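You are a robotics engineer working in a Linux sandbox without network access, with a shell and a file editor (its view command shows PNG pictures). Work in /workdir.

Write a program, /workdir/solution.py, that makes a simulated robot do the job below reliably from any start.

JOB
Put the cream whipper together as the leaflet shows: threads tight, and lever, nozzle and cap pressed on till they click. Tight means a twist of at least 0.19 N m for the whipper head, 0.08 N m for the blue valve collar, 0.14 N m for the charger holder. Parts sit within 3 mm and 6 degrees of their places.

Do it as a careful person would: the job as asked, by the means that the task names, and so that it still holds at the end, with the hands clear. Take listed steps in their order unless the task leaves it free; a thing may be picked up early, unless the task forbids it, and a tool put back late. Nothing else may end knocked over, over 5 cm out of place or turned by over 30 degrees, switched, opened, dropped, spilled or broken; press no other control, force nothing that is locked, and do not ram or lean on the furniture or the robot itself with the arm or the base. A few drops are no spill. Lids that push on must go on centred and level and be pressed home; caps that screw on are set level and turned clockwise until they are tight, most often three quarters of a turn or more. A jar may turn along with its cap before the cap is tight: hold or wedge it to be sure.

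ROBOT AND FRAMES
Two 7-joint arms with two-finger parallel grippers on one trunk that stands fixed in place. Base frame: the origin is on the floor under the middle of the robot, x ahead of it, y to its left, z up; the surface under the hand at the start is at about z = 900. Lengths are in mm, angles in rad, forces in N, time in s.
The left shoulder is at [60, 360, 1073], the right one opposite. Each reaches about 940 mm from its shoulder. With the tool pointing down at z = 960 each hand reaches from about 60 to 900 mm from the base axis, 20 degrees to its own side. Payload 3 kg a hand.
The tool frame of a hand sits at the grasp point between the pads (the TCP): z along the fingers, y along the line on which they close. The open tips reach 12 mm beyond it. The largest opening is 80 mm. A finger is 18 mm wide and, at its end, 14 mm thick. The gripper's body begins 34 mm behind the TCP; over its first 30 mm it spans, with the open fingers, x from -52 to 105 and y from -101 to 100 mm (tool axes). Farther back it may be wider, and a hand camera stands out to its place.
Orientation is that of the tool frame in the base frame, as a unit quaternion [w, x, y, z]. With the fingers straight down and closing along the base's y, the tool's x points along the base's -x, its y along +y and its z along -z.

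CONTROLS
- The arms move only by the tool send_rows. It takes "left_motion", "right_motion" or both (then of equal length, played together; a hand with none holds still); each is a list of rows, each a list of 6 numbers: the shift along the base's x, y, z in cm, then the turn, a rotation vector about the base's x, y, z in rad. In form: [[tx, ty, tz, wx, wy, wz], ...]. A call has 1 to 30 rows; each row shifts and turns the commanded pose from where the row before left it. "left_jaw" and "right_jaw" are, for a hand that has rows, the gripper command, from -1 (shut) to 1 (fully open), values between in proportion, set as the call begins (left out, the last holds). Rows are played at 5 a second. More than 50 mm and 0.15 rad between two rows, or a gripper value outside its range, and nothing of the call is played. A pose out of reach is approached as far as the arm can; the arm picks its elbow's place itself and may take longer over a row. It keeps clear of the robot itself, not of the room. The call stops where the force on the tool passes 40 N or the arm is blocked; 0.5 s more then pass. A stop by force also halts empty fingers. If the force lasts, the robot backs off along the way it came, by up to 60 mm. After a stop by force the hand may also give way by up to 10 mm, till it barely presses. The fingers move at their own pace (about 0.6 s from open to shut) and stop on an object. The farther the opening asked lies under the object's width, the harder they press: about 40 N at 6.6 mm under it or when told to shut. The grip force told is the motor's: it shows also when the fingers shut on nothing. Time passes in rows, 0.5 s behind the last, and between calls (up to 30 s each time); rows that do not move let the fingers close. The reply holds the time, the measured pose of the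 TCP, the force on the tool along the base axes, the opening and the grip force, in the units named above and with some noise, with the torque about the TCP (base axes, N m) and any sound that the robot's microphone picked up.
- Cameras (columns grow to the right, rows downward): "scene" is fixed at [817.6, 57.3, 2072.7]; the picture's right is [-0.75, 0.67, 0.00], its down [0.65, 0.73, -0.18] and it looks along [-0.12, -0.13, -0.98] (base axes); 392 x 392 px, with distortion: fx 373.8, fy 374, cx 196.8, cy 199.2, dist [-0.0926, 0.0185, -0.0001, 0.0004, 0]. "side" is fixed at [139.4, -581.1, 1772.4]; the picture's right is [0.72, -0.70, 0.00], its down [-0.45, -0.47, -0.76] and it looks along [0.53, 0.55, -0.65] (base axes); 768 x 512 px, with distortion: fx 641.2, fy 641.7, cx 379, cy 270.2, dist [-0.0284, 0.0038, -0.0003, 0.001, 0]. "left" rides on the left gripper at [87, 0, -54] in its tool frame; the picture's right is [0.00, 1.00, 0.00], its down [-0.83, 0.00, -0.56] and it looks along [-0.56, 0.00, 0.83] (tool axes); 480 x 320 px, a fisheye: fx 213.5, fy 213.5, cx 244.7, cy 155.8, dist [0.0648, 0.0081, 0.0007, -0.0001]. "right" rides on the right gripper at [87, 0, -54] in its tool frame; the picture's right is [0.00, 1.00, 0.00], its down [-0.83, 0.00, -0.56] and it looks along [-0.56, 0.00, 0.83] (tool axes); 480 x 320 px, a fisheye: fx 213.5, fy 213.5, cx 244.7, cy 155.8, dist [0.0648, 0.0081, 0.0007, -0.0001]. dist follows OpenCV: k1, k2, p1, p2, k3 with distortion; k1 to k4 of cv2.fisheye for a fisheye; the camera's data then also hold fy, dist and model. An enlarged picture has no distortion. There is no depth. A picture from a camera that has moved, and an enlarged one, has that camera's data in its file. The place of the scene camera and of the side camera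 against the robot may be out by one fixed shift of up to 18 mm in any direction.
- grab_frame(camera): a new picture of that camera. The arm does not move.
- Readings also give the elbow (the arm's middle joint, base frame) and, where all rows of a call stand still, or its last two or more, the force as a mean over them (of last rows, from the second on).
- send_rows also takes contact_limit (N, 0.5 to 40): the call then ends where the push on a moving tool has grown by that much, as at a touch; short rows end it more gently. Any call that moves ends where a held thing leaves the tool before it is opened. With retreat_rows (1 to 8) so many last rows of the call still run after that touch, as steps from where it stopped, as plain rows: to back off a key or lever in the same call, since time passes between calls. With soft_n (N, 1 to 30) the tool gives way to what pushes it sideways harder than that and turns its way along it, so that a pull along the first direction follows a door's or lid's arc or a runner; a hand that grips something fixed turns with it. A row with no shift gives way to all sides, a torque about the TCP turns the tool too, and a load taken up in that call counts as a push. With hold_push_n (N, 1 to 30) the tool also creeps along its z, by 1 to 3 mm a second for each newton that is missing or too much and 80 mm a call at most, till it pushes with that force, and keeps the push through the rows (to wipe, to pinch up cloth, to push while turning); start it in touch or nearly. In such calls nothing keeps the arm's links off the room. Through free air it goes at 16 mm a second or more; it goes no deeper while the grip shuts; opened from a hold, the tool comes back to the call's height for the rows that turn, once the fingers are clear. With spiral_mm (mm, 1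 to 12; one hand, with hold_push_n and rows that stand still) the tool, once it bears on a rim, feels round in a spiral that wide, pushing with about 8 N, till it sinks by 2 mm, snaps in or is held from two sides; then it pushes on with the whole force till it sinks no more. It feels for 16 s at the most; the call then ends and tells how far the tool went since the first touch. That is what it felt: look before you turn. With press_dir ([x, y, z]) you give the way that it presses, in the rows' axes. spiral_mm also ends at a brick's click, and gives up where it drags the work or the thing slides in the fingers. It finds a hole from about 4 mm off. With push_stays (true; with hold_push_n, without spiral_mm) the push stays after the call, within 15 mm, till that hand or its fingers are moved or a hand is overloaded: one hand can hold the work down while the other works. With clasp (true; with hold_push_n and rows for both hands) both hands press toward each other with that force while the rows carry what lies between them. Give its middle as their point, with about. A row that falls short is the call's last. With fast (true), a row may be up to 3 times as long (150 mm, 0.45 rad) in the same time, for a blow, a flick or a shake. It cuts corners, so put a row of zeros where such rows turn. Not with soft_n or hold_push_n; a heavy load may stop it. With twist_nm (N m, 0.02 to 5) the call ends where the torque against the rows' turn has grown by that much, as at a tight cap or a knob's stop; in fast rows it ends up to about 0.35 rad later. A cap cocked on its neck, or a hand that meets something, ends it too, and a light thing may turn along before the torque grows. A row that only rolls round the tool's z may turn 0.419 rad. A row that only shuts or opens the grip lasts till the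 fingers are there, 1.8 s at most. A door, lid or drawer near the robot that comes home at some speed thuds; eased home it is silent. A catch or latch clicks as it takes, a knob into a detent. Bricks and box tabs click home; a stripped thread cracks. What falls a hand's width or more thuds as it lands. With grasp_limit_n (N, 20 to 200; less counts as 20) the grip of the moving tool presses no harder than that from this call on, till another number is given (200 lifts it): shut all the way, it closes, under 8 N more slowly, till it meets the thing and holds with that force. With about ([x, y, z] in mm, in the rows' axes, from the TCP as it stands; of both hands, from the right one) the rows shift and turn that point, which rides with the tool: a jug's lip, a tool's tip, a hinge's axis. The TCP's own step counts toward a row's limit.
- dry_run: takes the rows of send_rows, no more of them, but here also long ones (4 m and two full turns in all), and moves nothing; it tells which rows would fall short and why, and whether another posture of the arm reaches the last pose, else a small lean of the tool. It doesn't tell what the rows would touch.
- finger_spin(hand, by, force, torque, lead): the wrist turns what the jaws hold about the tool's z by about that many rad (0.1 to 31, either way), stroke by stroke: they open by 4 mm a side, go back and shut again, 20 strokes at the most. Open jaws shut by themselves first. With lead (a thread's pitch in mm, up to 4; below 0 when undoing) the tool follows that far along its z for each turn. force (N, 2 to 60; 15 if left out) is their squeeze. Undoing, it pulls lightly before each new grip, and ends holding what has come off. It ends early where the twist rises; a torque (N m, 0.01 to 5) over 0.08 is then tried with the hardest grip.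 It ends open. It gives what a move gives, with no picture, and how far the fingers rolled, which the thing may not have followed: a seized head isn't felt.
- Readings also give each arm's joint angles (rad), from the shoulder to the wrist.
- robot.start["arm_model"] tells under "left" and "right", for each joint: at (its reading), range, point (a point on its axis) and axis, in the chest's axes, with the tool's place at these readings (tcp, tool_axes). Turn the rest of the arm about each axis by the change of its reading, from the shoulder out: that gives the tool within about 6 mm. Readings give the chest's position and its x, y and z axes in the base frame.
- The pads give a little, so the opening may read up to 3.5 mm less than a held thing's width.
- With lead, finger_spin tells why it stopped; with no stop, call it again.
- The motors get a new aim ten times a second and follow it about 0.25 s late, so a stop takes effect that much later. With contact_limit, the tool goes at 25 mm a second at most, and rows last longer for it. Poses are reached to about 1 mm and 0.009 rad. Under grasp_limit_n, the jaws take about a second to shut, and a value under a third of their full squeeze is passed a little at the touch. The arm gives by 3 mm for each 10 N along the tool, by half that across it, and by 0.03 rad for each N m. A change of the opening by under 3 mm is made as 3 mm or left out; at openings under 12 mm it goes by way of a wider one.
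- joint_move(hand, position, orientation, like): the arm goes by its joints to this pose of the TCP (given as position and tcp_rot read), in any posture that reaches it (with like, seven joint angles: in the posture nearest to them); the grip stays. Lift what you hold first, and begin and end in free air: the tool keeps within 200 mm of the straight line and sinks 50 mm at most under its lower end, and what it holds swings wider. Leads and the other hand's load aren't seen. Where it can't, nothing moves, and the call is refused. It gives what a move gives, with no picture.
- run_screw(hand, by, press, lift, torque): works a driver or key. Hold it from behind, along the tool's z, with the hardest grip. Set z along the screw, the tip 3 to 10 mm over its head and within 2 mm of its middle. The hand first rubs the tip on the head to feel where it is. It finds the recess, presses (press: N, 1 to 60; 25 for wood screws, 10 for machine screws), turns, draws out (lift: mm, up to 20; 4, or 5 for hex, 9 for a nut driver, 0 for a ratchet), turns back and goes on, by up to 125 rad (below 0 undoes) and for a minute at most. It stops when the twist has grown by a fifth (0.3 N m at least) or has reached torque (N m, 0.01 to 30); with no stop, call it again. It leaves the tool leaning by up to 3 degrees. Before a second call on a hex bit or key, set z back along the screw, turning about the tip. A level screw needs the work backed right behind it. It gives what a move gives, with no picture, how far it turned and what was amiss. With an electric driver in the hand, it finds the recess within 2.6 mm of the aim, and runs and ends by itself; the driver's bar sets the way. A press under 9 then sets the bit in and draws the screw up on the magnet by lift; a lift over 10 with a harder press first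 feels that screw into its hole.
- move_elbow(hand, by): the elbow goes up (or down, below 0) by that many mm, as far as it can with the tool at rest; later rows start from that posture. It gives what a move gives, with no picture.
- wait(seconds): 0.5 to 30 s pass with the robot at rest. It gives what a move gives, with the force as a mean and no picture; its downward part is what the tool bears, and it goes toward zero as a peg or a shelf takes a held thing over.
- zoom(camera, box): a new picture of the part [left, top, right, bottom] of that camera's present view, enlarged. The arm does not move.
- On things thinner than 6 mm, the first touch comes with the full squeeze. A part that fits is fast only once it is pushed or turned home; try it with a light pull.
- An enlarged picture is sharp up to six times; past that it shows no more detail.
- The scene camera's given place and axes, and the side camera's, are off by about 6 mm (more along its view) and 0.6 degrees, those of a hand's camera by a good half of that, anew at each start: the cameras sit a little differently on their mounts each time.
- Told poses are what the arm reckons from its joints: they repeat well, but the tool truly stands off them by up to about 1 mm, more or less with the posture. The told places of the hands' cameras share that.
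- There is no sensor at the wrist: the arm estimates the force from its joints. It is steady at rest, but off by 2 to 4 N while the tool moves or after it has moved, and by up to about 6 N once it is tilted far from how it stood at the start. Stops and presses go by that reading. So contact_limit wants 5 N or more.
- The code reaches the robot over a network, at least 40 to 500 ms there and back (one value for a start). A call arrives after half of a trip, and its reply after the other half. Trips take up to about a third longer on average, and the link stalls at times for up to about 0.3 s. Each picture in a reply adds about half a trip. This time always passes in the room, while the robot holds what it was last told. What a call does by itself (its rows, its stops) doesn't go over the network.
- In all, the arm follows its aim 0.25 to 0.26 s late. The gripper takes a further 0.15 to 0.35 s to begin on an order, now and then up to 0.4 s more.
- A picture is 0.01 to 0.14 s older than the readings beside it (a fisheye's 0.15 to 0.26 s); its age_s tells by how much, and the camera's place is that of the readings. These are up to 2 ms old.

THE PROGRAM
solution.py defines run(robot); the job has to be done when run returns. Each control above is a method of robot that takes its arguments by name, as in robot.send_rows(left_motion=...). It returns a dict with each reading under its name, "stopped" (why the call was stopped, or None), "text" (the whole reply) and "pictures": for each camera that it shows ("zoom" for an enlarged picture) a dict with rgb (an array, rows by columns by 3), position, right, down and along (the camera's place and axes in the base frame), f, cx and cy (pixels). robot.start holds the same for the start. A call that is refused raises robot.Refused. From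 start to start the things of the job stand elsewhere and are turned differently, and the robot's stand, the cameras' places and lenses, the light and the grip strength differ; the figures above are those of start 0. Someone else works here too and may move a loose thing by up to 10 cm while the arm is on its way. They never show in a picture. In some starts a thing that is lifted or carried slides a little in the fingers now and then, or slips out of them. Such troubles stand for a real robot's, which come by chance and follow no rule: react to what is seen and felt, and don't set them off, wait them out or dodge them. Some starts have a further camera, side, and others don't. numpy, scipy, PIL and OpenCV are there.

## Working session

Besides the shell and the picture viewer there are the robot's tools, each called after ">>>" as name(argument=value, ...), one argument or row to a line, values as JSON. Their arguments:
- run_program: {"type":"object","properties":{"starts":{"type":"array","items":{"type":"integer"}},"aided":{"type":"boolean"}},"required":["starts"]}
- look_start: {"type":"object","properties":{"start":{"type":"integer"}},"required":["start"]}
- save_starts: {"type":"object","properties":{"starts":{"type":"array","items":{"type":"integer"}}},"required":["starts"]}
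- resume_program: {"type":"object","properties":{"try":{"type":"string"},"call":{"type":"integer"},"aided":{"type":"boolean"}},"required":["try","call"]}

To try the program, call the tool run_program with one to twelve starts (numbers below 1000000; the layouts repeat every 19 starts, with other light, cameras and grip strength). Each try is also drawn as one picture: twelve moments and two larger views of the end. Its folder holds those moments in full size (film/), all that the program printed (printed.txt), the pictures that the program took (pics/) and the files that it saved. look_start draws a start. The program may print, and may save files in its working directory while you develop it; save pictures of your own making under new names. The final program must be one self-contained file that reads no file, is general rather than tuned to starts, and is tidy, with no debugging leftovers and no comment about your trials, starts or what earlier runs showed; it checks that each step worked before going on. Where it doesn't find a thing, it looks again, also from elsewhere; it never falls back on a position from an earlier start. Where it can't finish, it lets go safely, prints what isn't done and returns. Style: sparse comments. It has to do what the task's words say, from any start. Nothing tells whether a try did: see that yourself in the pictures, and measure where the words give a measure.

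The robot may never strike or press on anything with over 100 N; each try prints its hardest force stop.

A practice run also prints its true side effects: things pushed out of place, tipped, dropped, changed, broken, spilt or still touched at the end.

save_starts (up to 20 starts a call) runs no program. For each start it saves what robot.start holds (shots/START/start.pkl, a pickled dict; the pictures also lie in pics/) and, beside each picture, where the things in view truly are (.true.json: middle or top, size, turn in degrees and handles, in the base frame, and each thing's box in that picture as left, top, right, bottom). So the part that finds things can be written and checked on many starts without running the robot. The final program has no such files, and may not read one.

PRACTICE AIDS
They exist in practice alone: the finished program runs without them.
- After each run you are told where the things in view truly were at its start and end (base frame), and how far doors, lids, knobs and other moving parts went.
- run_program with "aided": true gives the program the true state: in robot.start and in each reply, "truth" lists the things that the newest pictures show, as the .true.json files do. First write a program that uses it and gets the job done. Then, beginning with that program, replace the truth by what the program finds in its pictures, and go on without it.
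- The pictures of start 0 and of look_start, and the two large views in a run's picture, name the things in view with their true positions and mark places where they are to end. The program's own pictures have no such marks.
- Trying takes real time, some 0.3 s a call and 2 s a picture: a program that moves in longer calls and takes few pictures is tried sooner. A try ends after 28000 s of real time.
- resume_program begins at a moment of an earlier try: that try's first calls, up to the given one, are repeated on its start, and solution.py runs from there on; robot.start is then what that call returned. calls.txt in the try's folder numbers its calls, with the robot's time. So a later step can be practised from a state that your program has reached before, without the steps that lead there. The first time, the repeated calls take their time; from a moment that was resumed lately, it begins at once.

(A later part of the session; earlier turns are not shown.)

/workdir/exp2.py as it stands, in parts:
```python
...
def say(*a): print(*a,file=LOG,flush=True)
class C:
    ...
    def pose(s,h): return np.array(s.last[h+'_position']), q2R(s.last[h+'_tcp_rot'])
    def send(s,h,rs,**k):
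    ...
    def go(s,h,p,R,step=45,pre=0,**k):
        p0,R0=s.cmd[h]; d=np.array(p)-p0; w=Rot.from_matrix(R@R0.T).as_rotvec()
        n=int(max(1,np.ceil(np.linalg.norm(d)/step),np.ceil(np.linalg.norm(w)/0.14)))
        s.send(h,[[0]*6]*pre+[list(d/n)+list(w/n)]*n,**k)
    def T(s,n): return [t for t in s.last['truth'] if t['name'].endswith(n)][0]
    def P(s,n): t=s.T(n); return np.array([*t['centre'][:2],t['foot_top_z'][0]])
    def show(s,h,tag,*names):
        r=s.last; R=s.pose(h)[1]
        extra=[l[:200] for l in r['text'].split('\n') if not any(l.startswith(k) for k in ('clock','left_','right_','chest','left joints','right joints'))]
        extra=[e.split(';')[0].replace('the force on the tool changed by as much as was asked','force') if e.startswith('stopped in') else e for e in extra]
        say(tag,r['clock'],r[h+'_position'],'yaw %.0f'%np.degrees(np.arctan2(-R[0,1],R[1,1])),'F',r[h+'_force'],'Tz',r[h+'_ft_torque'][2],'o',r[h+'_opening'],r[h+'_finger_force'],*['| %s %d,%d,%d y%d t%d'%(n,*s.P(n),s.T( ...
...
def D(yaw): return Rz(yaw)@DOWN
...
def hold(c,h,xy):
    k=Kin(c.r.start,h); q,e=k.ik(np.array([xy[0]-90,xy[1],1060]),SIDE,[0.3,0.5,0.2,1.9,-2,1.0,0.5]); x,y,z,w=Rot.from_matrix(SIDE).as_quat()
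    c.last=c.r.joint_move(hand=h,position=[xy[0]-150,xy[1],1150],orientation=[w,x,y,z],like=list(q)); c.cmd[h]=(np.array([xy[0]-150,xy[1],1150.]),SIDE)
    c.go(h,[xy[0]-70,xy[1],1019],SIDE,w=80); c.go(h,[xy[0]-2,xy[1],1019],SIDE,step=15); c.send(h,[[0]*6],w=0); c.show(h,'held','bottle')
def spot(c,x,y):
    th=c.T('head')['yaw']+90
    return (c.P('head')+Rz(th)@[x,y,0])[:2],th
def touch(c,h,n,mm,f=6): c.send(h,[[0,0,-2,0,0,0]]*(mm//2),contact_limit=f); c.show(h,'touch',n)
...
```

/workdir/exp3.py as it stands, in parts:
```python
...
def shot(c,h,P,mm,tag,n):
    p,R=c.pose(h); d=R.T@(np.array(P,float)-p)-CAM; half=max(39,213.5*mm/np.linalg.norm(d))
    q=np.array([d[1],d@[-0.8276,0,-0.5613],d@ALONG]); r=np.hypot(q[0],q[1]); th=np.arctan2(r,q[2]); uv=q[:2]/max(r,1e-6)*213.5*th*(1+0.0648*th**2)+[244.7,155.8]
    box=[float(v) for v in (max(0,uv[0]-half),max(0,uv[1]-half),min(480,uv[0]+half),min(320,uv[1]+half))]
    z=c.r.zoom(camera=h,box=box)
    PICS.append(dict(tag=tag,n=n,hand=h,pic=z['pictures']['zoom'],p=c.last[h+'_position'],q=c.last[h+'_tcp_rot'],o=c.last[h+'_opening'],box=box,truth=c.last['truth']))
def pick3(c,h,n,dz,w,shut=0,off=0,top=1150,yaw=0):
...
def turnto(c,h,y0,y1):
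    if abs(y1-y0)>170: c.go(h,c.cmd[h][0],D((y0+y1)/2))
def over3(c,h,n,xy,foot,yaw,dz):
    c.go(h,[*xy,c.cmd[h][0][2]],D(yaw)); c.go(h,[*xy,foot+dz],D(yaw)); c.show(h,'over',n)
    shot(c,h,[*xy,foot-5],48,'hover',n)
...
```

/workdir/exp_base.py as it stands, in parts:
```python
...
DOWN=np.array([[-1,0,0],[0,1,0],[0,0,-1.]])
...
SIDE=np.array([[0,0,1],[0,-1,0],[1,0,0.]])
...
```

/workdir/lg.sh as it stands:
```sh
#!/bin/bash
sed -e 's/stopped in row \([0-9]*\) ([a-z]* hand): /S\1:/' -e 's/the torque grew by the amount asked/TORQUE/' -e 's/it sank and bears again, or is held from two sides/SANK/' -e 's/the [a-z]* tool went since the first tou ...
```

```bash
cd /workdir
cat > tmp/a.py <<'E'
import re,glob,numpy as np
for f in sorted(glob.glob('runs/011_*/log.txt')):
    out=[];last=None
    for l in open(f):
        m=re.match(r'(picked|up|over) ([\d.]+) \[(.*?)\] yaw (\S+).* o (\S+) (\S+) \| (\w+) (\S+) y(\S+) t(\d+)',l)
        if not m: continue
        d=np.array(eval(m[8]))-eval(m[3])
        v=np.array([np.hypot(*d[:2]),d[2],int(m[10])])
        if m[1]=='picked': last=v
        elif abs(v-last).max()>1.6: out.append((m[7],m[1],m[2],last.round(1).tolist(),v.round(1).tolist()))
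    print(f[9:-8],out)
E
python tmp/a.py; ./lg.sh runs/011_start12/log.txt | head -8 | cut -c1-200; ./lg.sh runs/011_start16/log.txt | grep -A3 theta | cut -c1-200; tail -9 runs/011_start16/calls.txt | cut -c1-250; grep -h "^picked.*gasket" runs/011_*/log.txt | awk '{print $(NF-6),$(NF-5)}' | tr '\n' ';'; grep -h "^open.*gasket" runs/011_*/log.txt | awk '{print $(NF-2),$(NF)}' | tr '\n' ';'
```

```text
start0 []
start11 [('lever', 'over', '258.9', [12.4, -14.2, 0.0], [12.9, -14.4, 10.0])]
start12 []
start15 []
start16 []
start2 [('lever', 'over', '253.3', [13.1, -14.5, 0.0], [13.0, -19.2, 6.0])]
start3 []
start6 [('lever', 'up', '241.2', [13.0, -13.9, 0.0], [13.1, -17.1, 4.0]), ('lever', 'over', '246.6', [13.0, -13.9, 0.0], [12.7, -17.3, 4.0])]
start7 [('holder', 'up', '311.0', [1.7, -53.8, 0.0], [1.8, -74.7, 1.0]), ('holder', 'over', '315.0', [1.7, -53.8, 0.0], [8.1, -75.2, 19.0])]
start9 []
variant 4
DROP 9.3 [599.9 139.8 979.4]
dropped 12.1 [599.9,139.8,979.4] yaw -0 F [-1.4,-1.3,0.8] Tz 0.1 o 26 4.1 | gasket 600,140,964 y-90 t0
picked 20.5 [600.3,139.7,979.5] yaw -0 F [-0.6,-0.5,3] Tz 0.03 o 25.5 4.7 | gasket 600,140,964 y-90 t0
up 24.7 [599.9,139.9,1140.8] yaw -0 F [-0.8,0.3,-0.1] Tz -0.06 o 25.5 4.1 | gasket 600,140,1125 y-90 t0
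held 34.1 [658.6,-10,1019] yaw 180 F [-1.3,0.1,1] Tz 0.11 o 59.5 35.1 | bottle 660,-10,964 y-90 t0
slid 37.9 [583.1,5,1019.1] yaw -180 F [-1.7,-0.2,-2] Tz 0.1 o 59.5 35.2 | bottle 585,5,964 y-90 t0
over 40.5 [584.9,4.6,1135] yaw -0 F [-1,0.6,0.1] Tz -0.18 o 25.5 4.5 | gasket 585,5,1119 y-90 t0
theta 169
MOVED lever [ 614. -150.  964.] [ 600. -216.  964.]
BAD 223.1 [601.6,-210.9,992.4] yaw 0 F [-1.7,0.6,0.4] Tz -0.02 o 0 0 stops so far: 1,the hardest at 40 N S1:the force on the tool passed its limit at 40 N (the readings are from after the stop)
  pick3(c,h,'lever',14,13,off=13,top=1160); turnto(c,h,0,th); over3(c,h,'lever',Q,1140,th,14); seat(c,h,'lever',1125,14,30); after(c,h,'lever',20,1190,B,(th,90))
118 215.0 s send_rows
119 216.6 s send_rows
120 217.8 s wait
121 219.4 s wait
122 220.4 s send_rows
123 220.5 s zoom
124 222.0 s send_rows
125 223.1 s send_rows
126 226.7 s wait
27.6 3.0;28.1 2.7;25.5 4.7;27.7 2.9;27.9 2.4;25.8 4.1;27.8 2.7;27.8 2.6;28.2 3.5;27.7 2.7;586,54,1094 t0;584,-45,1094 t0;585,5,1094 t0;585,-46,1094 t0;585,5,1094 t0;585,4,1094 t0;584,-46,1094 t0;585,-45,1094 t0;584,-45,1094 t0;585,-45,1094 t0;
```

```bash
cd /workdir && cat > sheet.py <<'E'
import pickle,cv2,numpy as np
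def sheet(ims,cols,size,labels=None,out='/workdir/tmp/m.png'):
    o=[]
    for i,im in enumerate(ims):
        im=cv2.resize(np.ascontiguousarray(im[::-1,::-1]),(size,size),interpolation=cv2.INTER_AREA)
        if labels: cv2.putText(im,labels[i],(3,13),0,0.45,(0,255,0),1)
        o.append(im)
    while len(o)%cols: o.append(o[0]*0)
    cv2.imwrite(out,np.vstack([np.hstack(o[i:i+cols]) for i in range(0,len(o),cols)])[...,::-1])
E
cat > tmp/a.py <<'E'
from sheet import *
L=pickle.load(open('runs/011_start0/log.pkl','rb'))
L=[e for e in L if e['tag'] in('hover','after','side')]
print(len(L))
sheet([e['pic']['rgb'] for e in L[:24]],6,300,[e['tag']+' '+e['n'] for e in L])
E
PYTHONPATH=.:$PYTHONPATH python tmp/a.py
```

```text
24
```

View /workdir/tmp/m.png

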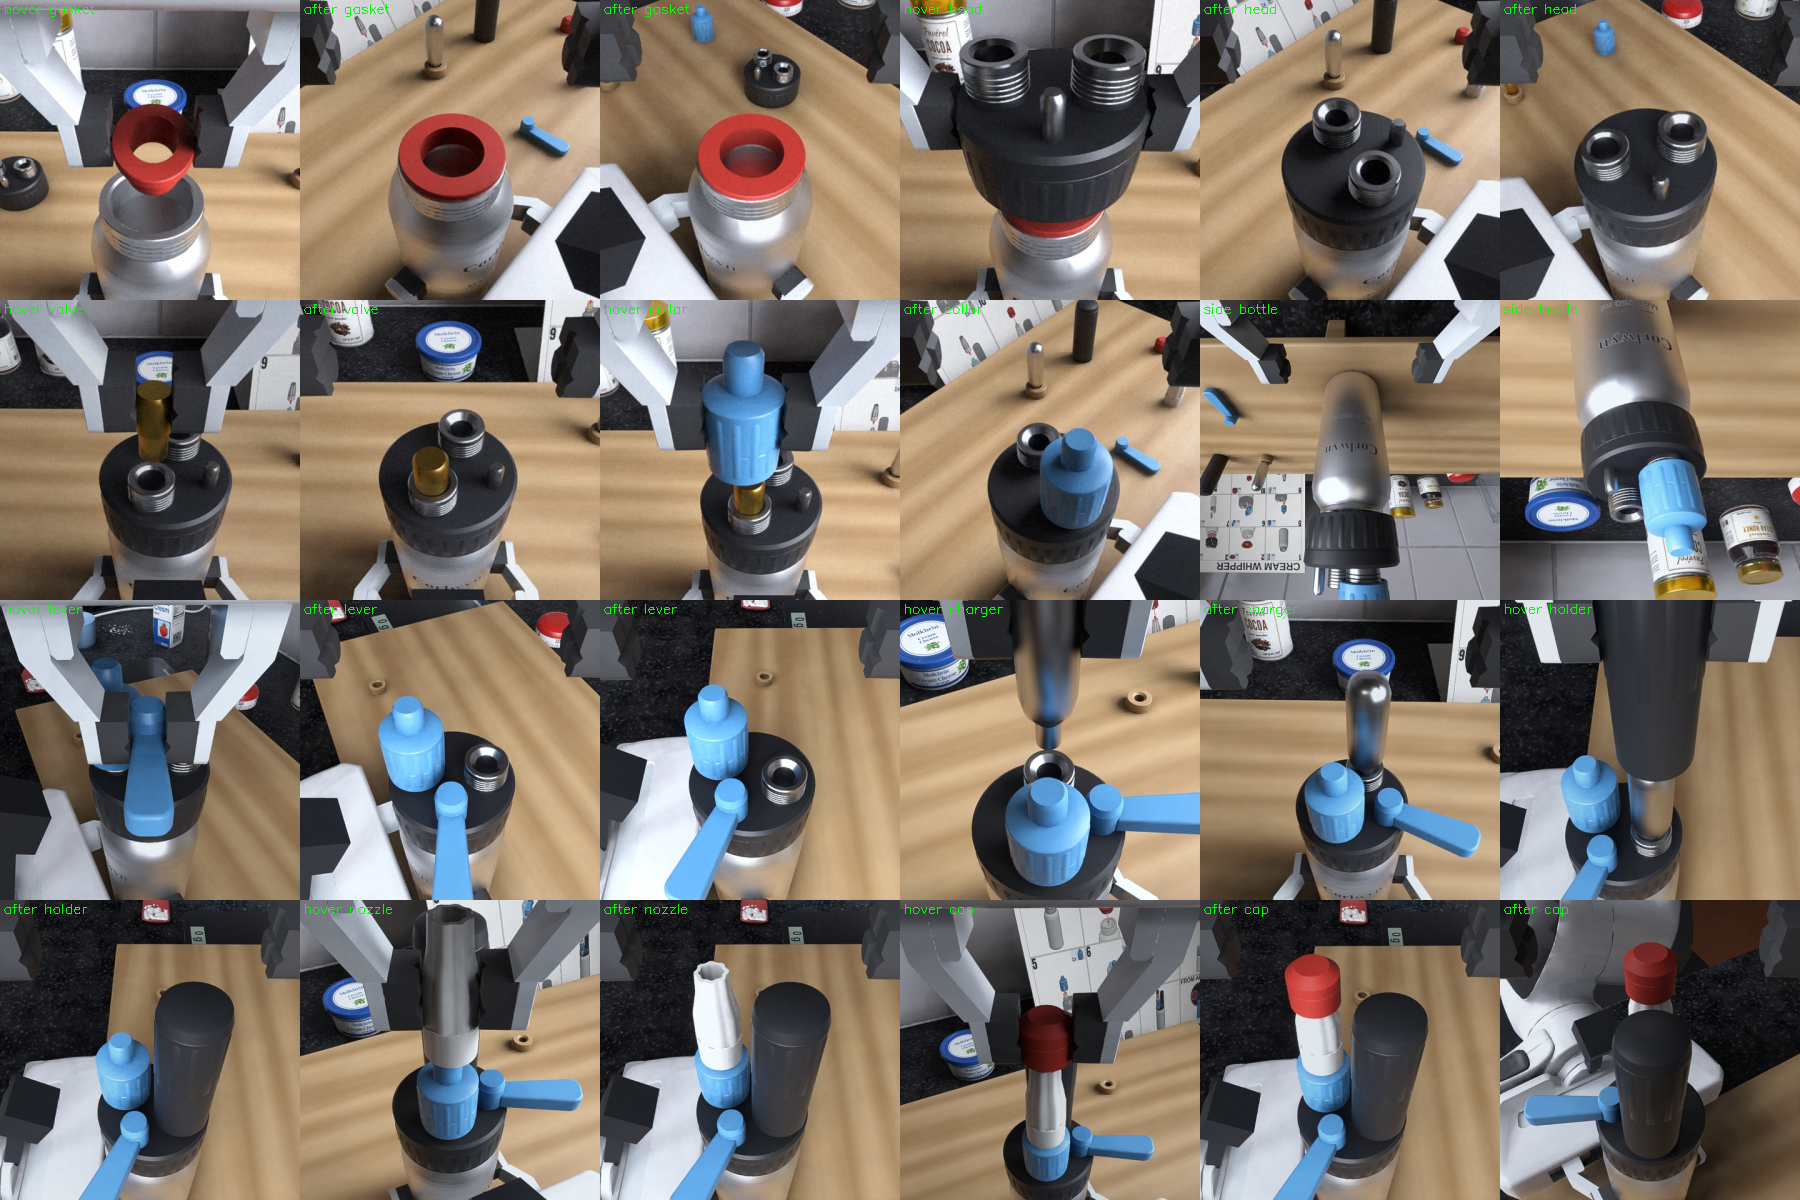

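```bash
cd /workdir && cat > exp4.py <<'E'
def seat(c,h,n,want,dz,f):
    dz=c.pose(h)[0][2]-c.P(n)[2]
    for k in range(3):
        m=int(min(30,(c.cmd[h][0][2]-dz-want+8)//2)); c.send(h,[[0,0,-2,0,0,0]]*m,contact_limit=7); c.show(h,'touch',n)
        if c.last['stopped']: break
    if c.pose(h)[0][2]-dz>want+2.5:
        c.send(h,[[0]*6]*3,hold_push_n=10,spiral_mm=3); c.show(h,'spiral',n,'bottle')
    if f>20 and 'snap' not in c.last['text']:
        c.send(h,[[0,0,-1.5,0,0,0]]*16,contact_limit=f); c.show(h,'press',n,'bottle')
def after(c,h,n,w,z,B,yaws):
    c.send(h,[[0]*6],w=w); c.show(h,'open',n); c.cmd[h]=c.pose(h); c.go(h,[*c.cmd[h][0][:2],z],c.cmd[h][1],step=20); c.cmd[h]=c.pose(h)
    for y in yaws:
        c.go(h,[*B,z],D(y),w=70); shot(c,h,[*B,z-55],55,'after',n)
    c.show(h,'after',n,'head','bottle')
def screw3(c,h,n,w,a0,a1,need,lead,kill):
    y=c.yaw0; under=3.; extra=None; total=0
    for i in range(22):
        a=np.radians(a1-y)
        if extra is not None: a=-0.5
        m=int(np.ceil(abs(a)/0.4)); total+=a
        c.send(h,[[0]*6]+[[0,0,lead*a/m/6.28,0,0,a/m]]*m,w=w-under); t1=c.last[h+'_ft_torque'][2]; c.show(h,'turn',n,'head','bottle'); ff=c.last[h+'_finger_force']; cr='crack' in c.last['text']
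        if extra is not None: c.last=c.r.wait(seconds=0.5)
        t2=c.last[h+'_ft_torque'][2]
        c.send(h,[[0]*6],w=w+7); t0=c.last[h+'_ft_torque'][2]
        say('TW',n,'turns %.2f'%(-total/6.283),'F',ff,'twist %.2f %.2f'%(t0-t1,t0-t2),'z',c.P(n)[2],'yaw',c.T(n)['yaw'],c.T('bottle')['yaw'],'CRACK' if cr else '')
        if extra is None and -total/6.283>(2.6 if n=='head' else 3.15): extra=0
        elif extra is not None:
            extra+=1; under+=1.3
        a2=np.radians(a0-y)-a; m=int(np.ceil(abs(a2)/0.4)); y=a0
        if extra==(5 if kill else 2) or cr: break
        c.send(h,[[0,0,-lead*a/m/6.28,0,0,a2/m]]*m)
    c.cmd[h]=c.pose(h)
def job(c,v):
    h='left'; B=c.P('bottle')[:2]
    pick3(c,h,'gasket',15,43,shut=27,top=1125); hold(c,'right',B); B=B+[-75,15]
    c.go('right',c.cmd['right'][0]+[0,0,3],SIDE); c.go('right',[B[0]-2,B[1],1022],SIDE,step=20); c.go('right',[B[0]-2,B[1],1018.5],SIDE); c.show('right','slid','bottle')
    B=c.P('bottle')[:2]
    over3(c,h,'gasket',B,1120,0,15); touch(c,h,'gasket',30); after(c,h,'gasket',56,1155,B,(0,))
    pick3(c,h,'head',21,58,top=1125); over3(c,h,'head',B,1120,0,21); seat(c,h,'head',1095,21,8)
    c.yaw0=0; screw3(c,h,'head',58.4,45,-45,0.19,3,v==4)
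    after(c,h,'head',70,1170,B,(50,-50))
    V,th=spot(c,0,15.5)
    pick3(c,h,'valve',27,12); over3(c,h,'valve',V,1140,0,27); seat(c,h,'valve',1112,27,8); after(c,h,'valve',24,1175,B,(0,))
    pick3(c,h,'collar',26,25,top=1155); over3(c,h,'collar',V,1152,0,26); seat(c,h,'collar',1118,26,8)
    c.yaw0=0; screw3(c,h,'collar',25,50,-170,0.08,1.5,v in(2,3))
    after(c,h,'collar',36,1185,B,(0,))
    c.go(h,[430,400,1250],DOWN)
    c.send('right',[[0]*6],w=80); c.go('right',c.cmd['right'][0]+[-70,0,0],SIDE,step=20); shot(c,'right',[*B,1030],100,'side','bottle'); c.go('right',[B[0]-150,B[1]-60,1150],SIDE)
    c.last=c.r.joint_move(hand='right',position=[480,-330,1220],orientation=[0,0,1,0],like=c.r.start['right_joint angles']); c.cmd['right']=(np.array([480,-330,1220.]),DOWN); c.show('right','swapped','bottle')
    hold(c,'left',c.P('bottle')[:2]); h='right'; B=c.P('bottle')[:2]
    V,th=spot(c,0,15.5); W,_=spot(c,0,-15.5); Q,_=spot(c,-17.7-6,0); th%=360; say('theta',th)
    pick3(c,h,'lever',14,13,off=13,top=1160); turnto(c,h,0,th); over3(c,h,'lever',Q,1140,th,14); seat(c,h,'lever',1115,14,30); after(c,h,'lever',20,1190,B,(th,90))
    W,_=spot(c,0,-15.5); pick3(c,h,'charger',52,18,top=1160); over3(c,h,'charger',W,1145,th-90,52); seat(c,h,'charger',1112,52,8); after(c,h,'charger',30,1210,B,(0,))
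    W,_=spot(c,0,-15.5); pick3(c,h,'holder',58,26.6,top=1190); over3(c,h,'holder',W,1190,90,58); seat(c,h,'holder',1118,58,8)
    c.yaw0=90; screw3(c,h,'holder',26.6,170,-50,0.14,1.5,v in(1,2,3))
    after(c,h,'holder',38,1215,B,(90,0))
    V,th=spot(c,0,15.5); th%=360; pick3(c,h,'nozzle',26,19,top=1195); over3(c,h,'nozzle',V,1165,th-90,26); seat(c,h,'nozzle',1144,26,30); after(c,h,'nozzle',30,1215,B,(0,))
    V,_=spot(c,0,15.5); pick3(c,h,'cap',14,19,top=1200); over3(c,h,'cap',V,1198,th-90,14); seat(c,h,'cap',1179,14,30); after(c,h,'cap',30,1220,B,(90,0))
E
cat exp_base.py exp2.py exp3.py exp4.py > solution.py && python -c "
import ast;ast.parse(open('solution.py').read())"
```

```text
(no output)
```

>>> run_program(
  starts=[0,2,6,7,11,15,20,22],
  aided=true,
)

```text
start 0: the program ran to its end; ended at 283 s after 179 calls; force stops 1, the hardest at 42 N; side effects: whipper bottle is still touched; whipper lever is still touched; picture: runs/012_start0/film.png
truly, at the start (base frame, mm): whipper bottle middle [660.0, 40.0, 1033.0], turned -90.0 degrees; red gasket middle [600.0, 190.0, 969.0], turned -90.0 degrees; brass valve middle [600.0, 310.0, 977.0], turned -90.0 degrees; cream charger middle [745.0, -110.0, 997.0], turned -90.0 degrees; whipper head middle [730.0, 195.0, 982.0], turned -90.0 degrees; blue valve collar middle [730.0, 320.0, 983.0], turned -90.0 degrees; blue lever middle [601.0, -100.0, 972.0], turned -90.0 degrees; charger holder middle [745.0, -200.0, 1000.0], turned -90.0 degrees; white nozzle middle [615.0, -200.0, 986.0], turned -90.0 degrees; red nozzle cap middle [675.0, -280.0, 972.0], turned -90.0 degrees; kitchen scale tare button middle [664.0, 465.0, 919.0], slid to -0.0 (shut 0.0, open 2.0); pastry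 board middle [685.0, 40.0, 938.0], turned -90.0 degrees; dial middle [890.0, 350.0, 948.0], turned to 0.0 degrees (shut 0.0, open 355.0)
truly, at the end (base frame, mm): whipper bottle middle [585.0, 55.0, 1033.0], turned -93.0 degrees; red gasket middle [584.0, 55.0, 1100.0], turned -93.0 degrees; brass valve middle [584.0, 39.0, 1125.0], turned -90.0 degrees; cream charger middle [745.0, -110.0, 997.0], turned -90.0 degrees; whipper head middle [584.0, 55.0, 1106.0], turned 87.0 degrees; blue valve collar middle [584.0, 39.0, 1132.0], turned -90.0 degrees; blue lever middle [623.0, 53.0, 1121.0], turned 87.0 degrees; charger holder middle [745.0, -200.0, 1000.0], turned -90.0 degrees; white nozzle middle [615.0, -200.0, 986.0], turned -90.0 degrees; red nozzle cap middle [675.0, -280.0, 972.0], turned -90.0 degrees; pastry board middle [685.0, 40.0, 938.0], turned -90.0 degrees; lid middle [960.0, 50.0, 944.0], turned -82.0 degrees; cream cheese tub middle [960.0, 50.0, 923.0], turned -82.0 degrees; kitchen scale tare button middle [664.0, 465.0, 919.0], slid to -0.0 (shut 0.0, open 2.0); dial middle [890.0, 350.0, 948.0], turned to 0.0 degrees (shut 0.0, open 355.0); kitchen timer middle [890.0, 350.0, 917.0], turned -90.0 degrees
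truly, parts that move: kitchen scale tare button slides from 0 (shut) to 2 (open) mm: -0 at the start, -0 to -0 on the way, -0 at the end; dial turns from 0 (shut) to 355 (open) degrees: 0 at the start, 0 to 0 on the way, 0 at the end
failed Abort()

start 2: the program ran to its end; ended at 422 s after 286 calls; force stops 0; side effects: whipper bottle is still touched; picture: runs/012_start2/film.png
truly, at the start (base frame, mm): whipper bottle middle [660.0, -10.0, 1033.0], turned -90.0 degrees; red gasket middle [600.0, 140.0, 969.0], turned -90.0 degrees; brass valve middle [600.0, 260.0, 977.0], turned -90.0 degrees; cream charger middle [745.0, -160.0, 997.0], turned -90.0 degrees; whipper head middle [730.0, 145.0, 982.0], turned -90.0 degrees; blue valve collar middle [730.0, 270.0, 983.0], turned -90.0 degrees; blue lever middle [601.0, -150.0, 972.0], turned -90.0 degrees; charger holder middle [745.0, -250.0, 1000.0], turned -90.0 degrees; white nozzle middle [615.0, -250.0, 986.0], turned -90.0 degrees; red nozzle cap middle [675.0, -330.0, 972.0], turned -90.0 degrees; pastry board middle [685.0, -10.0, 938.0], turned -90.0 degrees
truly, at the end (base frame, mm): whipper bottle middle [585.0, 6.0, 1033.0], turned -95.0 degrees; red gasket middle [585.0, 6.0, 1099.0], turned -95.0 degrees; brass valve middle [584.0, -10.0, 1125.0], turned -91.0 degrees; cream charger middle [587.0, 20.0, 1145.0], turned -3.0 degrees; whipper head middle [585.0, 6.0, 1106.0], turned 85.0 degrees; blue valve collar middle [584.0, -10.0, 1132.0], turned -91.0 degrees; blue lever middle [624.0, 3.0, 1121.0], turned 85.0 degrees; charger holder middle [587.0, 21.0, 1149.0], turned -1.0 degrees; white nozzle middle [597.0, -106.0, 986.0], turned -90.0 degrees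; red nozzle cap middle [675.0, -330.0, 972.0], turned -90.0 degrees; pastry board middle [685.0, -10.0, 938.0], turned -90.0 degrees; lid middle [960.0, 0.0, 944.0], turned -82.0 degrees; cream cheese tub middle [960.0, 0.0, 923.0], turned -82.0 degrees; kitchen scale tare button middle [664.0, 415.0, 919.0], slid to -0.0 (shut 0.0, open 2.0); dial middle [890.0, 300.0, 948.0], turned to 0.0 degrees (shut 0.0, open 355.0); kitchen timer middle [890.0, 300.0, 917.0], turned -90.0 degrees
truly, parts that move: kitchen scale tare button slides from 0 (shut) to 2 (open) mm: -0 at the start, -0 to -0 on the way, -0 at the end; dial turns from 0 (shut) to 355 (open) degrees: 0 at the start, 0 to 0 on the way, 0 at the end
failed Drop()

start 6: the program ran to its end; ended at 515 s after 318 calls; force stops 0; side effects: whipper bottle is still touched; picture: runs/012_start6/film.png
truly, at the start (base frame, mm): whipper bottle middle [660.0, -60.0, 1033.0], turned -90.0 degrees; red gasket middle [600.0, 90.0, 969.0], turned -90.0 degrees; brass valve middle [600.0, 210.0, 977.0], turned -90.0 degrees; cream charger middle [745.0, -210.0, 997.0], turned -90.0 degrees; whipper head middle [730.0, 95.0, 982.0], turned -90.0 degrees; blue valve collar middle [730.0, 220.0, 983.0], turned -90.0 degrees; blue lever middle [601.0, -200.0, 972.0], turned -90.0 degrees; charger holder middle [745.0, -300.0, 1000.0], turned -90.0 degrees; white nozzle middle [615.0, -300.0, 986.0], turned -90.0 degrees; red nozzle cap middle [675.0, -380.0, 972.0], turned -90.0 degrees; pastry board middle [685.0, -60.0, 938.0], turned -90.0 degrees
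truly, at the end (base frame, mm): whipper bottle middle [586.0, -43.0, 1033.0], turned -97.0 degrees; red gasket middle [586.0, -42.0, 1099.0], turned -97.0 degrees; brass valve middle [584.0, -58.0, 1125.0], turned -93.0 degrees; cream charger middle [588.0, -28.0, 1145.0], turned -6.0 degrees; whipper head middle [586.0, -43.0, 1106.0], turned 83.0 degrees; blue valve collar middle [584.0, -58.0, 1132.0], turned -94.0 degrees; blue lever middle [624.0, -47.0, 1121.0], turned 84.0 degrees; charger holder middle [588.0, -28.0, 1149.0], turned -3.0 degrees; white nozzle middle [584.0, -58.0, 1163.0], turned -6.0 degrees; red nozzle cap middle [584.0, -58.0, 1185.0], turned -6.0 degrees; pastry board middle [685.0, -60.0, 938.0], turned -90.0 degrees; lid middle [960.0, -50.0, 944.0], turned -82.0 degrees; cream cheese tub middle [960.0, -50.0, 923.0], turned -82.0 degrees; kitchen scale tare button middle [664.0, 365.0, 919.0], slid to -0.0 (shut 0.0, open 2.0); dial middle [890.0, 250.0, 948.0], turned to 0.0 degrees (shut 0.0, open 355.0); kitchen timer middle [890.0, 250.0, 917.0], turned -90.0 degrees
truly, parts that move: kitchen scale tare button slides from 0 (shut) to 2 (open) mm: -0 at the start, -0 to -0 on the way, -0 at the end; dial turns from 0 (shut) to 355 (open) degrees: 0 at the start, 0 to 0 on the way, 0 at the end

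start 7: the program ran to its end; ended at 155 s after 112 calls; force stops 0; side effects: whipper bottle is still touched; picture: runs/012_start7/film.png
truly, at the start (base frame, mm): whipper bottle middle [660.0, -60.0, 1033.0], turned -90.0 degrees; red gasket middle [600.0, 90.0, 969.0], turned -90.0 degrees; brass valve middle [600.0, 210.0, 977.0], turned -90.0 degrees; cream charger middle [745.0, -210.0, 997.0], turned -90.0 degrees; whipper head middle [730.0, 95.0, 982.0], turned -90.0 degrees; blue valve collar middle [730.0, 220.0, 983.0], turned -90.0 degrees; blue lever middle [601.0, -200.0, 972.0], turned -90.0 degrees; charger holder middle [745.0, -300.0, 1000.0], turned -90.0 degrees; white nozzle middle [615.0, -300.0, 986.0], turned -90.0 degrees; red nozzle cap middle [675.0, -380.0, 972.0], turned -90.0 degrees; pastry board middle [685.0, -60.0, 938.0], turned -90.0 degrees
truly, at the end (base frame, mm): whipper bottle middle [585.0, -44.0, 1033.0], turned -102.0 degrees; red gasket middle [585.0, -44.0, 1100.0], turned -102.0 degrees; brass valve middle [587.0, 21.0, 977.0], turned -79.0 degrees; cream charger middle [745.0, -210.0, 997.0], turned -90.0 degrees; whipper head middle [585.0, -44.0, 1106.0], turned 80.0 degrees; blue valve collar middle [730.0, 220.0, 983.0], turned -90.0 degrees; blue lever middle [601.0, -200.0, 972.0], turned -90.0 degrees; charger holder middle [745.0, -300.0, 1000.0], turned -90.0 degrees; white nozzle middle [615.0, -300.0, 986.0], turned -90.0 degrees; red nozzle cap middle [675.0, -380.0, 972.0], turned -90.0 degrees; pastry board middle [685.0, -60.0, 938.0], turned -90.0 degrees; lid middle [960.0, -50.0, 944.0], turned -82.0 degrees; cream cheese tub middle [960.0, -50.0, 923.0], turned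 -82.0 degrees; dial middle [890.0, 250.0, 948.0], turned to 0.0 degrees (shut 0.0, open 355.0); kitchen timer middle [890.0, 250.0, 917.0], turned -90.0 degrees
truly, parts that move: dial turns from 0 (shut) to 355 (open) degrees: 0 at the start, 0 to 0 on the way, 0 at the end
failed Drop()

start 11: the program ran to its end; ended at 529 s after 316 calls; force stops 0; side effects: whipper bottle is still touched; picture: runs/012_start11/film.png
truly, at the start (base frame, mm): whipper bottle middle [660.0, -60.0, 1033.0], turned -90.0 degrees; red gasket middle [600.0, 90.0, 969.0], turned -90.0 degrees; brass valve middle [600.0, 210.0, 977.0], turned -90.0 degrees; cream charger middle [745.0, -210.0, 997.0], turned -90.0 degrees; whipper head middle [730.0, 95.0, 982.0], turned -90.0 degrees; blue valve collar middle [730.0, 220.0, 983.0], turned -90.0 degrees; blue lever middle [601.0, -200.0, 972.0], turned -90.0 degrees; charger holder middle [745.0, -300.0, 1000.0], turned -90.0 degrees; white nozzle middle [615.0, -300.0, 986.0], turned -90.0 degrees; red nozzle cap middle [675.0, -380.0, 972.0], turned -90.0 degrees; pastry board middle [685.0, -60.0, 938.0], turned -90.0 degrees
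truly, at the end (base frame, mm): whipper bottle middle [586.0, -45.0, 1033.0], turned -99.0 degrees; red gasket middle [586.0, -45.0, 1099.0], turned -99.0 degrees; brass valve middle [584.0, -61.0, 1125.0], turned -90.0 degrees; cream charger middle [588.0, -30.0, 1145.0], turned -9.0 degrees; whipper head middle [586.0, -45.0, 1106.0], turned 81.0 degrees; blue valve collar middle [584.0, -60.0, 1132.0], turned -90.0 degrees; blue lever middle [624.0, -51.0, 1121.0], turned 82.0 degrees; charger holder middle [588.0, -30.0, 1149.0], turned 0.0 degrees; white nozzle middle [584.0, -60.0, 1163.0], turned -9.0 degrees; red nozzle cap middle [584.0, -60.0, 1185.0], turned -9.0 degrees; pastry board middle [685.0, -60.0, 938.0], turned -90.0 degrees; lid middle [960.0, -50.0, 944.0], turned -82.0 degrees; cream cheese tub middle [960.0, -50.0, 923.0], turned -82.0 degrees; kitchen scale tare button middle [664.0, 365.0, 919.0], slid to -0.0 (shut 0.0, open 2.0); dial middle [890.0, 250.0, 948.0], turned to 0.0 degrees (shut 0.0, open 355.0); kitchen timer middle [890.0, 250.0, 917.0], turned -90.0 degrees
truly, parts that move: kitchen scale tare button slides from 0 (shut) to 2 (open) mm: -0 at the start, -0 to -0 on the way, -0 at the end; dial turns from 0 (shut) to 355 (open) degrees: 0 at the start, 0 to 0 on the way, 0 at the end

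start 15: the program ran to its end; ended at 500 s after 304 calls; force stops 0; side effects: whipper bottle is still touched; picture: runs/012_start15/film.png
truly, at the start (base frame, mm): whipper bottle middle [660.0, -60.0, 1033.0], turned -90.0 degrees; red gasket middle [600.0, 90.0, 969.0], turned -90.0 degrees; brass valve middle [600.0, 210.0, 977.0], turned -90.0 degrees; cream charger middle [745.0, -210.0, 997.0], turned -90.0 degrees; whipper head middle [730.0, 95.0, 982.0], turned -90.0 degrees; blue valve collar middle [730.0, 220.0, 983.0], turned -90.0 degrees; blue lever middle [601.0, -200.0, 972.0], turned -90.0 degrees; charger holder middle [745.0, -300.0, 1000.0], turned -90.0 degrees; white nozzle middle [615.0, -300.0, 986.0], turned -90.0 degrees; red nozzle cap middle [675.0, -380.0, 972.0], turned -90.0 degrees
truly, at the end (base frame, mm): whipper bottle middle [587.0, -45.0, 1033.0], turned -93.0 degrees; red gasket middle [586.0, -46.0, 1099.0], turned -92.0 degrees; brass valve middle [586.0, -61.0, 1125.0], turned -90.0 degrees; cream charger middle [587.0, -30.0, 1145.0], turned -3.0 degrees; whipper head middle [587.0, -45.0, 1106.0], turned 87.0 degrees; blue valve collar middle [586.0, -61.0, 1132.0], turned -90.0 degrees; blue lever middle [625.0, -47.0, 1121.0], turned 87.0 degrees; charger holder middle [587.0, -30.0, 1149.0], turned 0.0 degrees; white nozzle middle [586.0, -61.0, 1163.0], turned -3.0 degrees; red nozzle cap middle [586.0, -60.0, 1185.0], turned -3.0 degrees; pastry board middle [685.0, -60.0, 938.0], turned -90.0 degrees; lid middle [960.0, -50.0, 944.0], turned -82.0 degrees; cream cheese tub middle [960.0, -50.0, 923.0], turned -82.0 degrees; kitchen scale tare button middle [664.0, 365.0, 919.0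], slid to -0.0 (shut 0.0, open 2.0); dial middle [890.0, 250.0, 948.0], turned to 0.0 degrees (shut 0.0, open 355.0); kitchen timer middle [890.0, 250.0, 917.0], turned -90.0 degrees
truly, parts that move: dial turns from 0 (shut) to 355 (open) degrees: 0 at the start, 0 to 0 on the way, 0 at the end; kitchen scale tare button slides from 0 (shut) to 2 (open) mm: -0 at the start, -0 to -0 on the way, -0 at the end

start 20: the program ran to its end; ended at 507 s after 293 calls; force stops 0; side effects: whipper bottle is still touched; picture: runs/012_start20/film.png
truly, at the start (base frame, mm): whipper bottle middle [660.0, -60.0, 1033.0], turned -90.0 degrees; red gasket middle [600.0, 90.0, 969.0], turned -90.0 degrees; brass valve middle [600.0, 210.0, 977.0], turned -90.0 degrees; cream charger middle [745.0, -210.0, 997.0], turned -90.0 degrees; whipper head middle [730.0, 95.0, 982.0], turned -90.0 degrees; blue valve collar middle [730.0, 220.0, 983.0], turned -90.0 degrees; blue lever middle [601.0, -200.0, 972.0], turned -90.0 degrees; charger holder middle [745.0, -300.0, 1000.0], turned -90.0 degrees; white nozzle middle [615.0, -300.0, 986.0], turned -90.0 degrees; red nozzle cap middle [675.0, -380.0, 972.0], turned -90.0 degrees
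truly, at the end (base frame, mm): whipper bottle middle [587.0, -44.0, 1033.0], turned -96.0 degrees; red gasket middle [586.0, -44.0, 1099.0], turned -96.0 degrees; brass valve middle [586.0, -60.0, 1125.0], turned -93.0 degrees; cream charger middle [587.0, -30.0, 1145.0], turned -2.0 degrees; whipper head middle [587.0, -44.0, 1106.0], turned 88.0 degrees; blue valve collar middle [586.0, -60.0, 1132.0], turned -76.0 degrees; blue lever middle [625.0, -45.0, 1121.0], turned 89.0 degrees; charger holder middle [587.0, -29.0, 1149.0], turned -1.0 degrees; white nozzle middle [586.0, -60.0, 1163.0], turned -2.0 degrees; red nozzle cap middle [587.0, -59.0, 1185.0], turned -2.0 degrees; pastry board middle [685.0, -60.0, 938.0], turned -90.0 degrees; lid middle [960.0, -50.0, 944.0], turned -82.0 degrees; cream cheese tub middle [960.0, -50.0, 923.0], turned -82.0 degrees; dial middle [890.0, 250.0, 948.0], turned to 0.0 degrees (shut 0.0, open 355.0); kitchen timer middle [890.0, 250.0, 917.0], turned -90.0 degrees
truly, parts that move: dial turns from 0 (shut) to 355 (open) degrees: 0 at the start, 0 to 0 on the way, 0 at the end

start 22: the program ran to its end; ended at 150 s after 111 calls; force stops 0; side effects: whipper bottle is still touched; picture: runs/012_start22/film.png
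truly, at the start (base frame, mm): whipper bottle middle [660.0, -60.0, 1033.0], turned -90.0 degrees; red gasket middle [600.0, 90.0, 969.0], turned -90.0 degrees; brass valve middle [600.0, 210.0, 977.0], turned -90.0 degrees; cream charger middle [745.0, -210.0, 997.0], turned -90.0 degrees; whipper head middle [730.0, 95.0, 982.0], turned -90.0 degrees; blue valve collar middle [730.0, 220.0, 983.0], turned -90.0 degrees; blue lever middle [601.0, -200.0, 972.0], turned -90.0 degrees; charger holder middle [745.0, -300.0, 1000.0], turned -90.0 degrees; white nozzle middle [615.0, -300.0, 986.0], turned -90.0 degrees; red nozzle cap middle [675.0, -380.0, 972.0], turned -90.0 degrees; pastry board middle [685.0, -60.0, 938.0], turned -90.0 degrees; kitchen scale tare button middle [664.0, 365.0, 919.0], slid to -0.0 (shut 0.0, open 2.0); dial middle [890.0, 250.0, 948.0], turned to 0.0 degrees (shut 0.0, open 355.0)
truly, at the end (base frame, mm): whipper bottle middle [585.0, -44.0, 1033.0], turned -95.0 degrees; red gasket middle [585.0, -43.0, 1100.0], turned -97.0 degrees; brass valve middle [603.0, 213.0, 980.0], turned -86.0 degrees; cream charger middle [745.0, -210.0, 997.0], turned -90.0 degrees; whipper head middle [585.0, -44.0, 1106.0], turned 85.0 degrees; blue valve collar middle [730.0, 220.0, 983.0], turned -90.0 degrees; blue lever middle [601.0, -200.0, 972.0], turned -90.0 degrees; charger holder middle [745.0, -300.0, 1000.0], turned -90.0 degrees; white nozzle middle [615.0, -300.0, 986.0], turned -90.0 degrees; red nozzle cap middle [675.0, -380.0, 972.0], turned -90.0 degrees; pastry board middle [685.0, -60.0, 938.0], turned -90.0 degrees; kitchen scale tare button middle [664.0, 365.0, 919.0], slid to -0.0 (shut 0.0, open 2.0); kitchen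 scale middle [750.0, 420.0, 909.0], turned -90.0 degrees; dial middle [890.0, 250.0, 948.0], turned to 0.0 degrees (shut 0.0, open 355.0); kitchen timer middle [890.0, 250.0, 917.0], turned -90.0 degrees; lid middle [960.0, -50.0, 944.0], turned -82.0 degrees
truly, parts that move: kitchen scale tare button slides from 0 (shut) to 2 (open) mm: -0 at the start, -0 to -0 on the way, -0 at the end; dial turns from 0 (shut) to 355 (open) degrees: 0 at the start, 0 to 0 on the way, 0 at the end
failed Drop()
```

```bash
cd /workdir; for s in 0 2 6 7 11 15 20 22; do echo "== $s"; for n in head collar holder; do grep "^TW $n" runs/012_start$s/log.txt | awk '{printf "%s(%s)%s/%s%s ", $4,int($6),$8,$9,$15} END {print ""}' | sed -E 's/(-?0\.[0-9]+)\/\1/\1/g; s/0\./\./g'; done; done; grep -H "DROP\|MOVED\|dropped\|crack\|^BAD" runs/012_*/log.txt | grep -v "  if" | ./lg.sh | cut -c10-200
```

```text
== 0
.13(13)-.01 .38(12).03 .63(12).01 .88(12).00 1.13(12).06 1.38(13)-.01 1.63(11)-.01 1.88(12)-.05 2.13(11).03 2.38(11)-.02 2.63(11)-.18 2.70(11)-.25/-.14 2.78(20)-.29/-.23 
.47(13)-.01 1.08(8)-.07 1.69(6).00 2.31(12).00 2.92(12).04 3.53(10)-.06 3.61(10).00/.01 3.69(21)-.04/-.01 

== 2
.13(17)-.02 .38(17).02 .63(17).02 .88(16)-.04 1.13(16).00 1.38(16)-.05 1.63(16).03 1.88(16).05 2.13(16)-.02 2.38(16).05 2.63(16)-.29 2.70(16)-.35/-.37 2.78(25)-.48/-.50 
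.47(14)-.07 1.08(12)-.03 1.69(11)-.04 2.31(16).09 2.92(12).15 3.53(16)-.09 3.61(14)-.03/.01 3.69(20)-.12/-.05 
.39(17)-.04 1.00(16).01 1.61(16).02 2.22(16)-.03 2.83(16).00 3.44(15)-.12 3.52(17)-.08 3.60(25)-.20/-.17 3.68(33)-.25/-.21 3.76(41)-.17/-.14 3.84(42)-.26/-.20 
== 6
.13(10).05 .38(8).00 .63(8).03 .88(8)-.01 1.13(9)-.01 1.38(6).03 1.63(8).02 1.88(5).01 2.13(5).00 2.38(5)-.04 2.63(8)-.20 2.70(8)-.12/-.13 2.78(11)-.28/-.26 
.47(7).05 1.08(5)-.04 1.69(5)-.01 2.31(7).01 2.92(6).01 3.53(7)-.03 3.61(6)-.01/.02 3.69(11)-.02/.01 3.77(15)-.08/-.02 3.85(18)-.11/-.04 3.93(24)-.08/.00 
.39(9).04 1.00(7)-.03 1.61(8).01 2.22(9)-.02 2.83(8).01 3.44(7)-.08 3.52(7)-.01/.02 3.60(12)-.12/-.09 3.68(15)-.11/-.09 3.76(21)-.16/-.13 3.84(30)-.22/-.18 
== 7
.13(7)-.07 .38(7)-.05 .63(7)-.02 .88(7).02 1.13(7).12 1.38(7).00 1.63(7).09 1.88(7).05 2.13(7)-.06 2.38(7).12 2.63(7)-.08 2.70(6)-.16/-.15 2.78(9)-.28/-.27 2.86(14)-.17/-.19 2.94(13)-.26/-.30 3.02(24)-.11/-.17 


== 11
.13(7)-.06 .38(7)-.02 .63(7).00 .88(8).00 1.13(7).01 1.38(8).03 1.63(8)-.08 1.88(7).00 2.13(8)-.05 2.38(8).03 2.63(7)-.17 2.70(8)-.21/-.16 2.78(13)-.20/-.23 
.47(8).05 1.08(7).01 1.69(7).03 2.31(7).00 2.92(7)-.01 3.53(6).16 3.61(8)-.01/.03 3.69(12)-.02/.01 3.77(15)-.02/-.01 3.85(23)-.09/-.03 3.93(24)-.13/-.11 
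.39(10)-.02 1.00(7).02 1.61(7)-.02 2.22(11)-.05 2.83(7).00 3.44(9)-.10 3.52(7)-.05/-.01 3.60(12)-.13/-.10 3.68(14)-.19/-.17 3.76(25)-.21/-.14 3.84(24)-.23/-.18 
== 15
.13(13)-.05 .38(12)-.04 .63(13).03 .88(12).02 1.13(12).03 1.38(11).02 1.63(12)-.02 1.88(12).04 2.13(12).03 2.38(11).02 2.63(11)-.23 2.70(13)-.24/-.20 2.78(18)-.29/-.25 
.47(10).06 1.08(12)-.04 1.69(8).00 2.31(11).07 2.92(7)-.01 3.53(9)-.08 3.61(10).00/.04 3.69(17)-.11/-.04 
.39(12)-.06 1.00(11).01 1.61(11).00 2.22(11)-.08 2.83(10).14 3.44(11)-.15 3.52(12)-.07/-.09 3.60(20)-.11/-.09 3.68(23)-.08/-.06 3.76(32)-.20/-.19 3.84(39)-.28/-.23 
== 20
.13(15)-.02 .38(17).03 .63(17).01 .88(13)-.04 1.13(13).04 1.38(12).04 1.63(12)-.04 1.88(12).01 2.13(12).04 2.38(13).02 2.63(13)-.27 2.70(13)-.30/-.27 2.78(21)-.35/-.32 
.47(10).00 1.08(12).00 1.69(12)-.01 2.31(11).01 2.92(12).00 3.53(15)-.03 3.61(15)-.11/-.07 3.69(21)-.18/-.17 
.39(17)-.04 1.00(12)-.07 1.61(16).06 2.22(17).11 2.83(13).00 3.44(14)-.14 3.52(17)-.01/.00 3.60(22)-.09/-.07 
== 22
.13(7).04 .38(7).02 .63(7).02 .88(7).01 1.13(6).04 1.38(4).02 1.63(6).04 1.88(4).06 2.13(4)-.04 2.38(4).00 2.63(6)-.02 2.70(6)-.07/-.09 2.78(9)-.25/-.23 


start0/log.txt:BAD 278.9 [609.7,53.8,1125.6] yaw 178 F [2.1,1,-0.6] Tz 0.11 o 12.2 39.4 heard: snap stops so far: 1,the hardest at 42 N S14:the force on the tool passed its limit at 42 N (the
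start2/log.txt:MOVED collar [730. 270. 964.] [735. 344. 964.]
start2/log.txt:DROP 272.8 [ 745.  -160.4 1042. ]
start2/log.txt:dropped 275.3 [745,-160.4,1042.1] yaw -0 F [0.8,0.2,0] Tz 0.19 o 0 31 | charger 745,-161,964 y-90 t0
start2/log.txt:MOVED charger [ 745. -161.  964.] [ 741. -161.  963.]
start2/log.txt:DROP 418.5 [ 592.   -78.1 1221.4]
start22/log.txt:DROP 131.8 [ 600.5  210.1 1086.7]
start22/log.txt:dropped 134.4 [600.5,210.1,1086.6] yaw 0 F [1,2.4,-1.6] Tz 0.14 o 0 19.5 | valve 600,210,964 y-108 t0
start22/log.txt:DROP 144.1 [ 599.9  210.1 1093.2]
start22/log.txt:dropped 146.7 [600,210.1,1093.1] yaw 0 F [1.1,1.9,-2] Tz -0.1 o 0 18.8 | valve 603,213,965 y-86 t32
start7/log.txt:DROP 151.3 [ 583.7  -41.4 1176.4]
```

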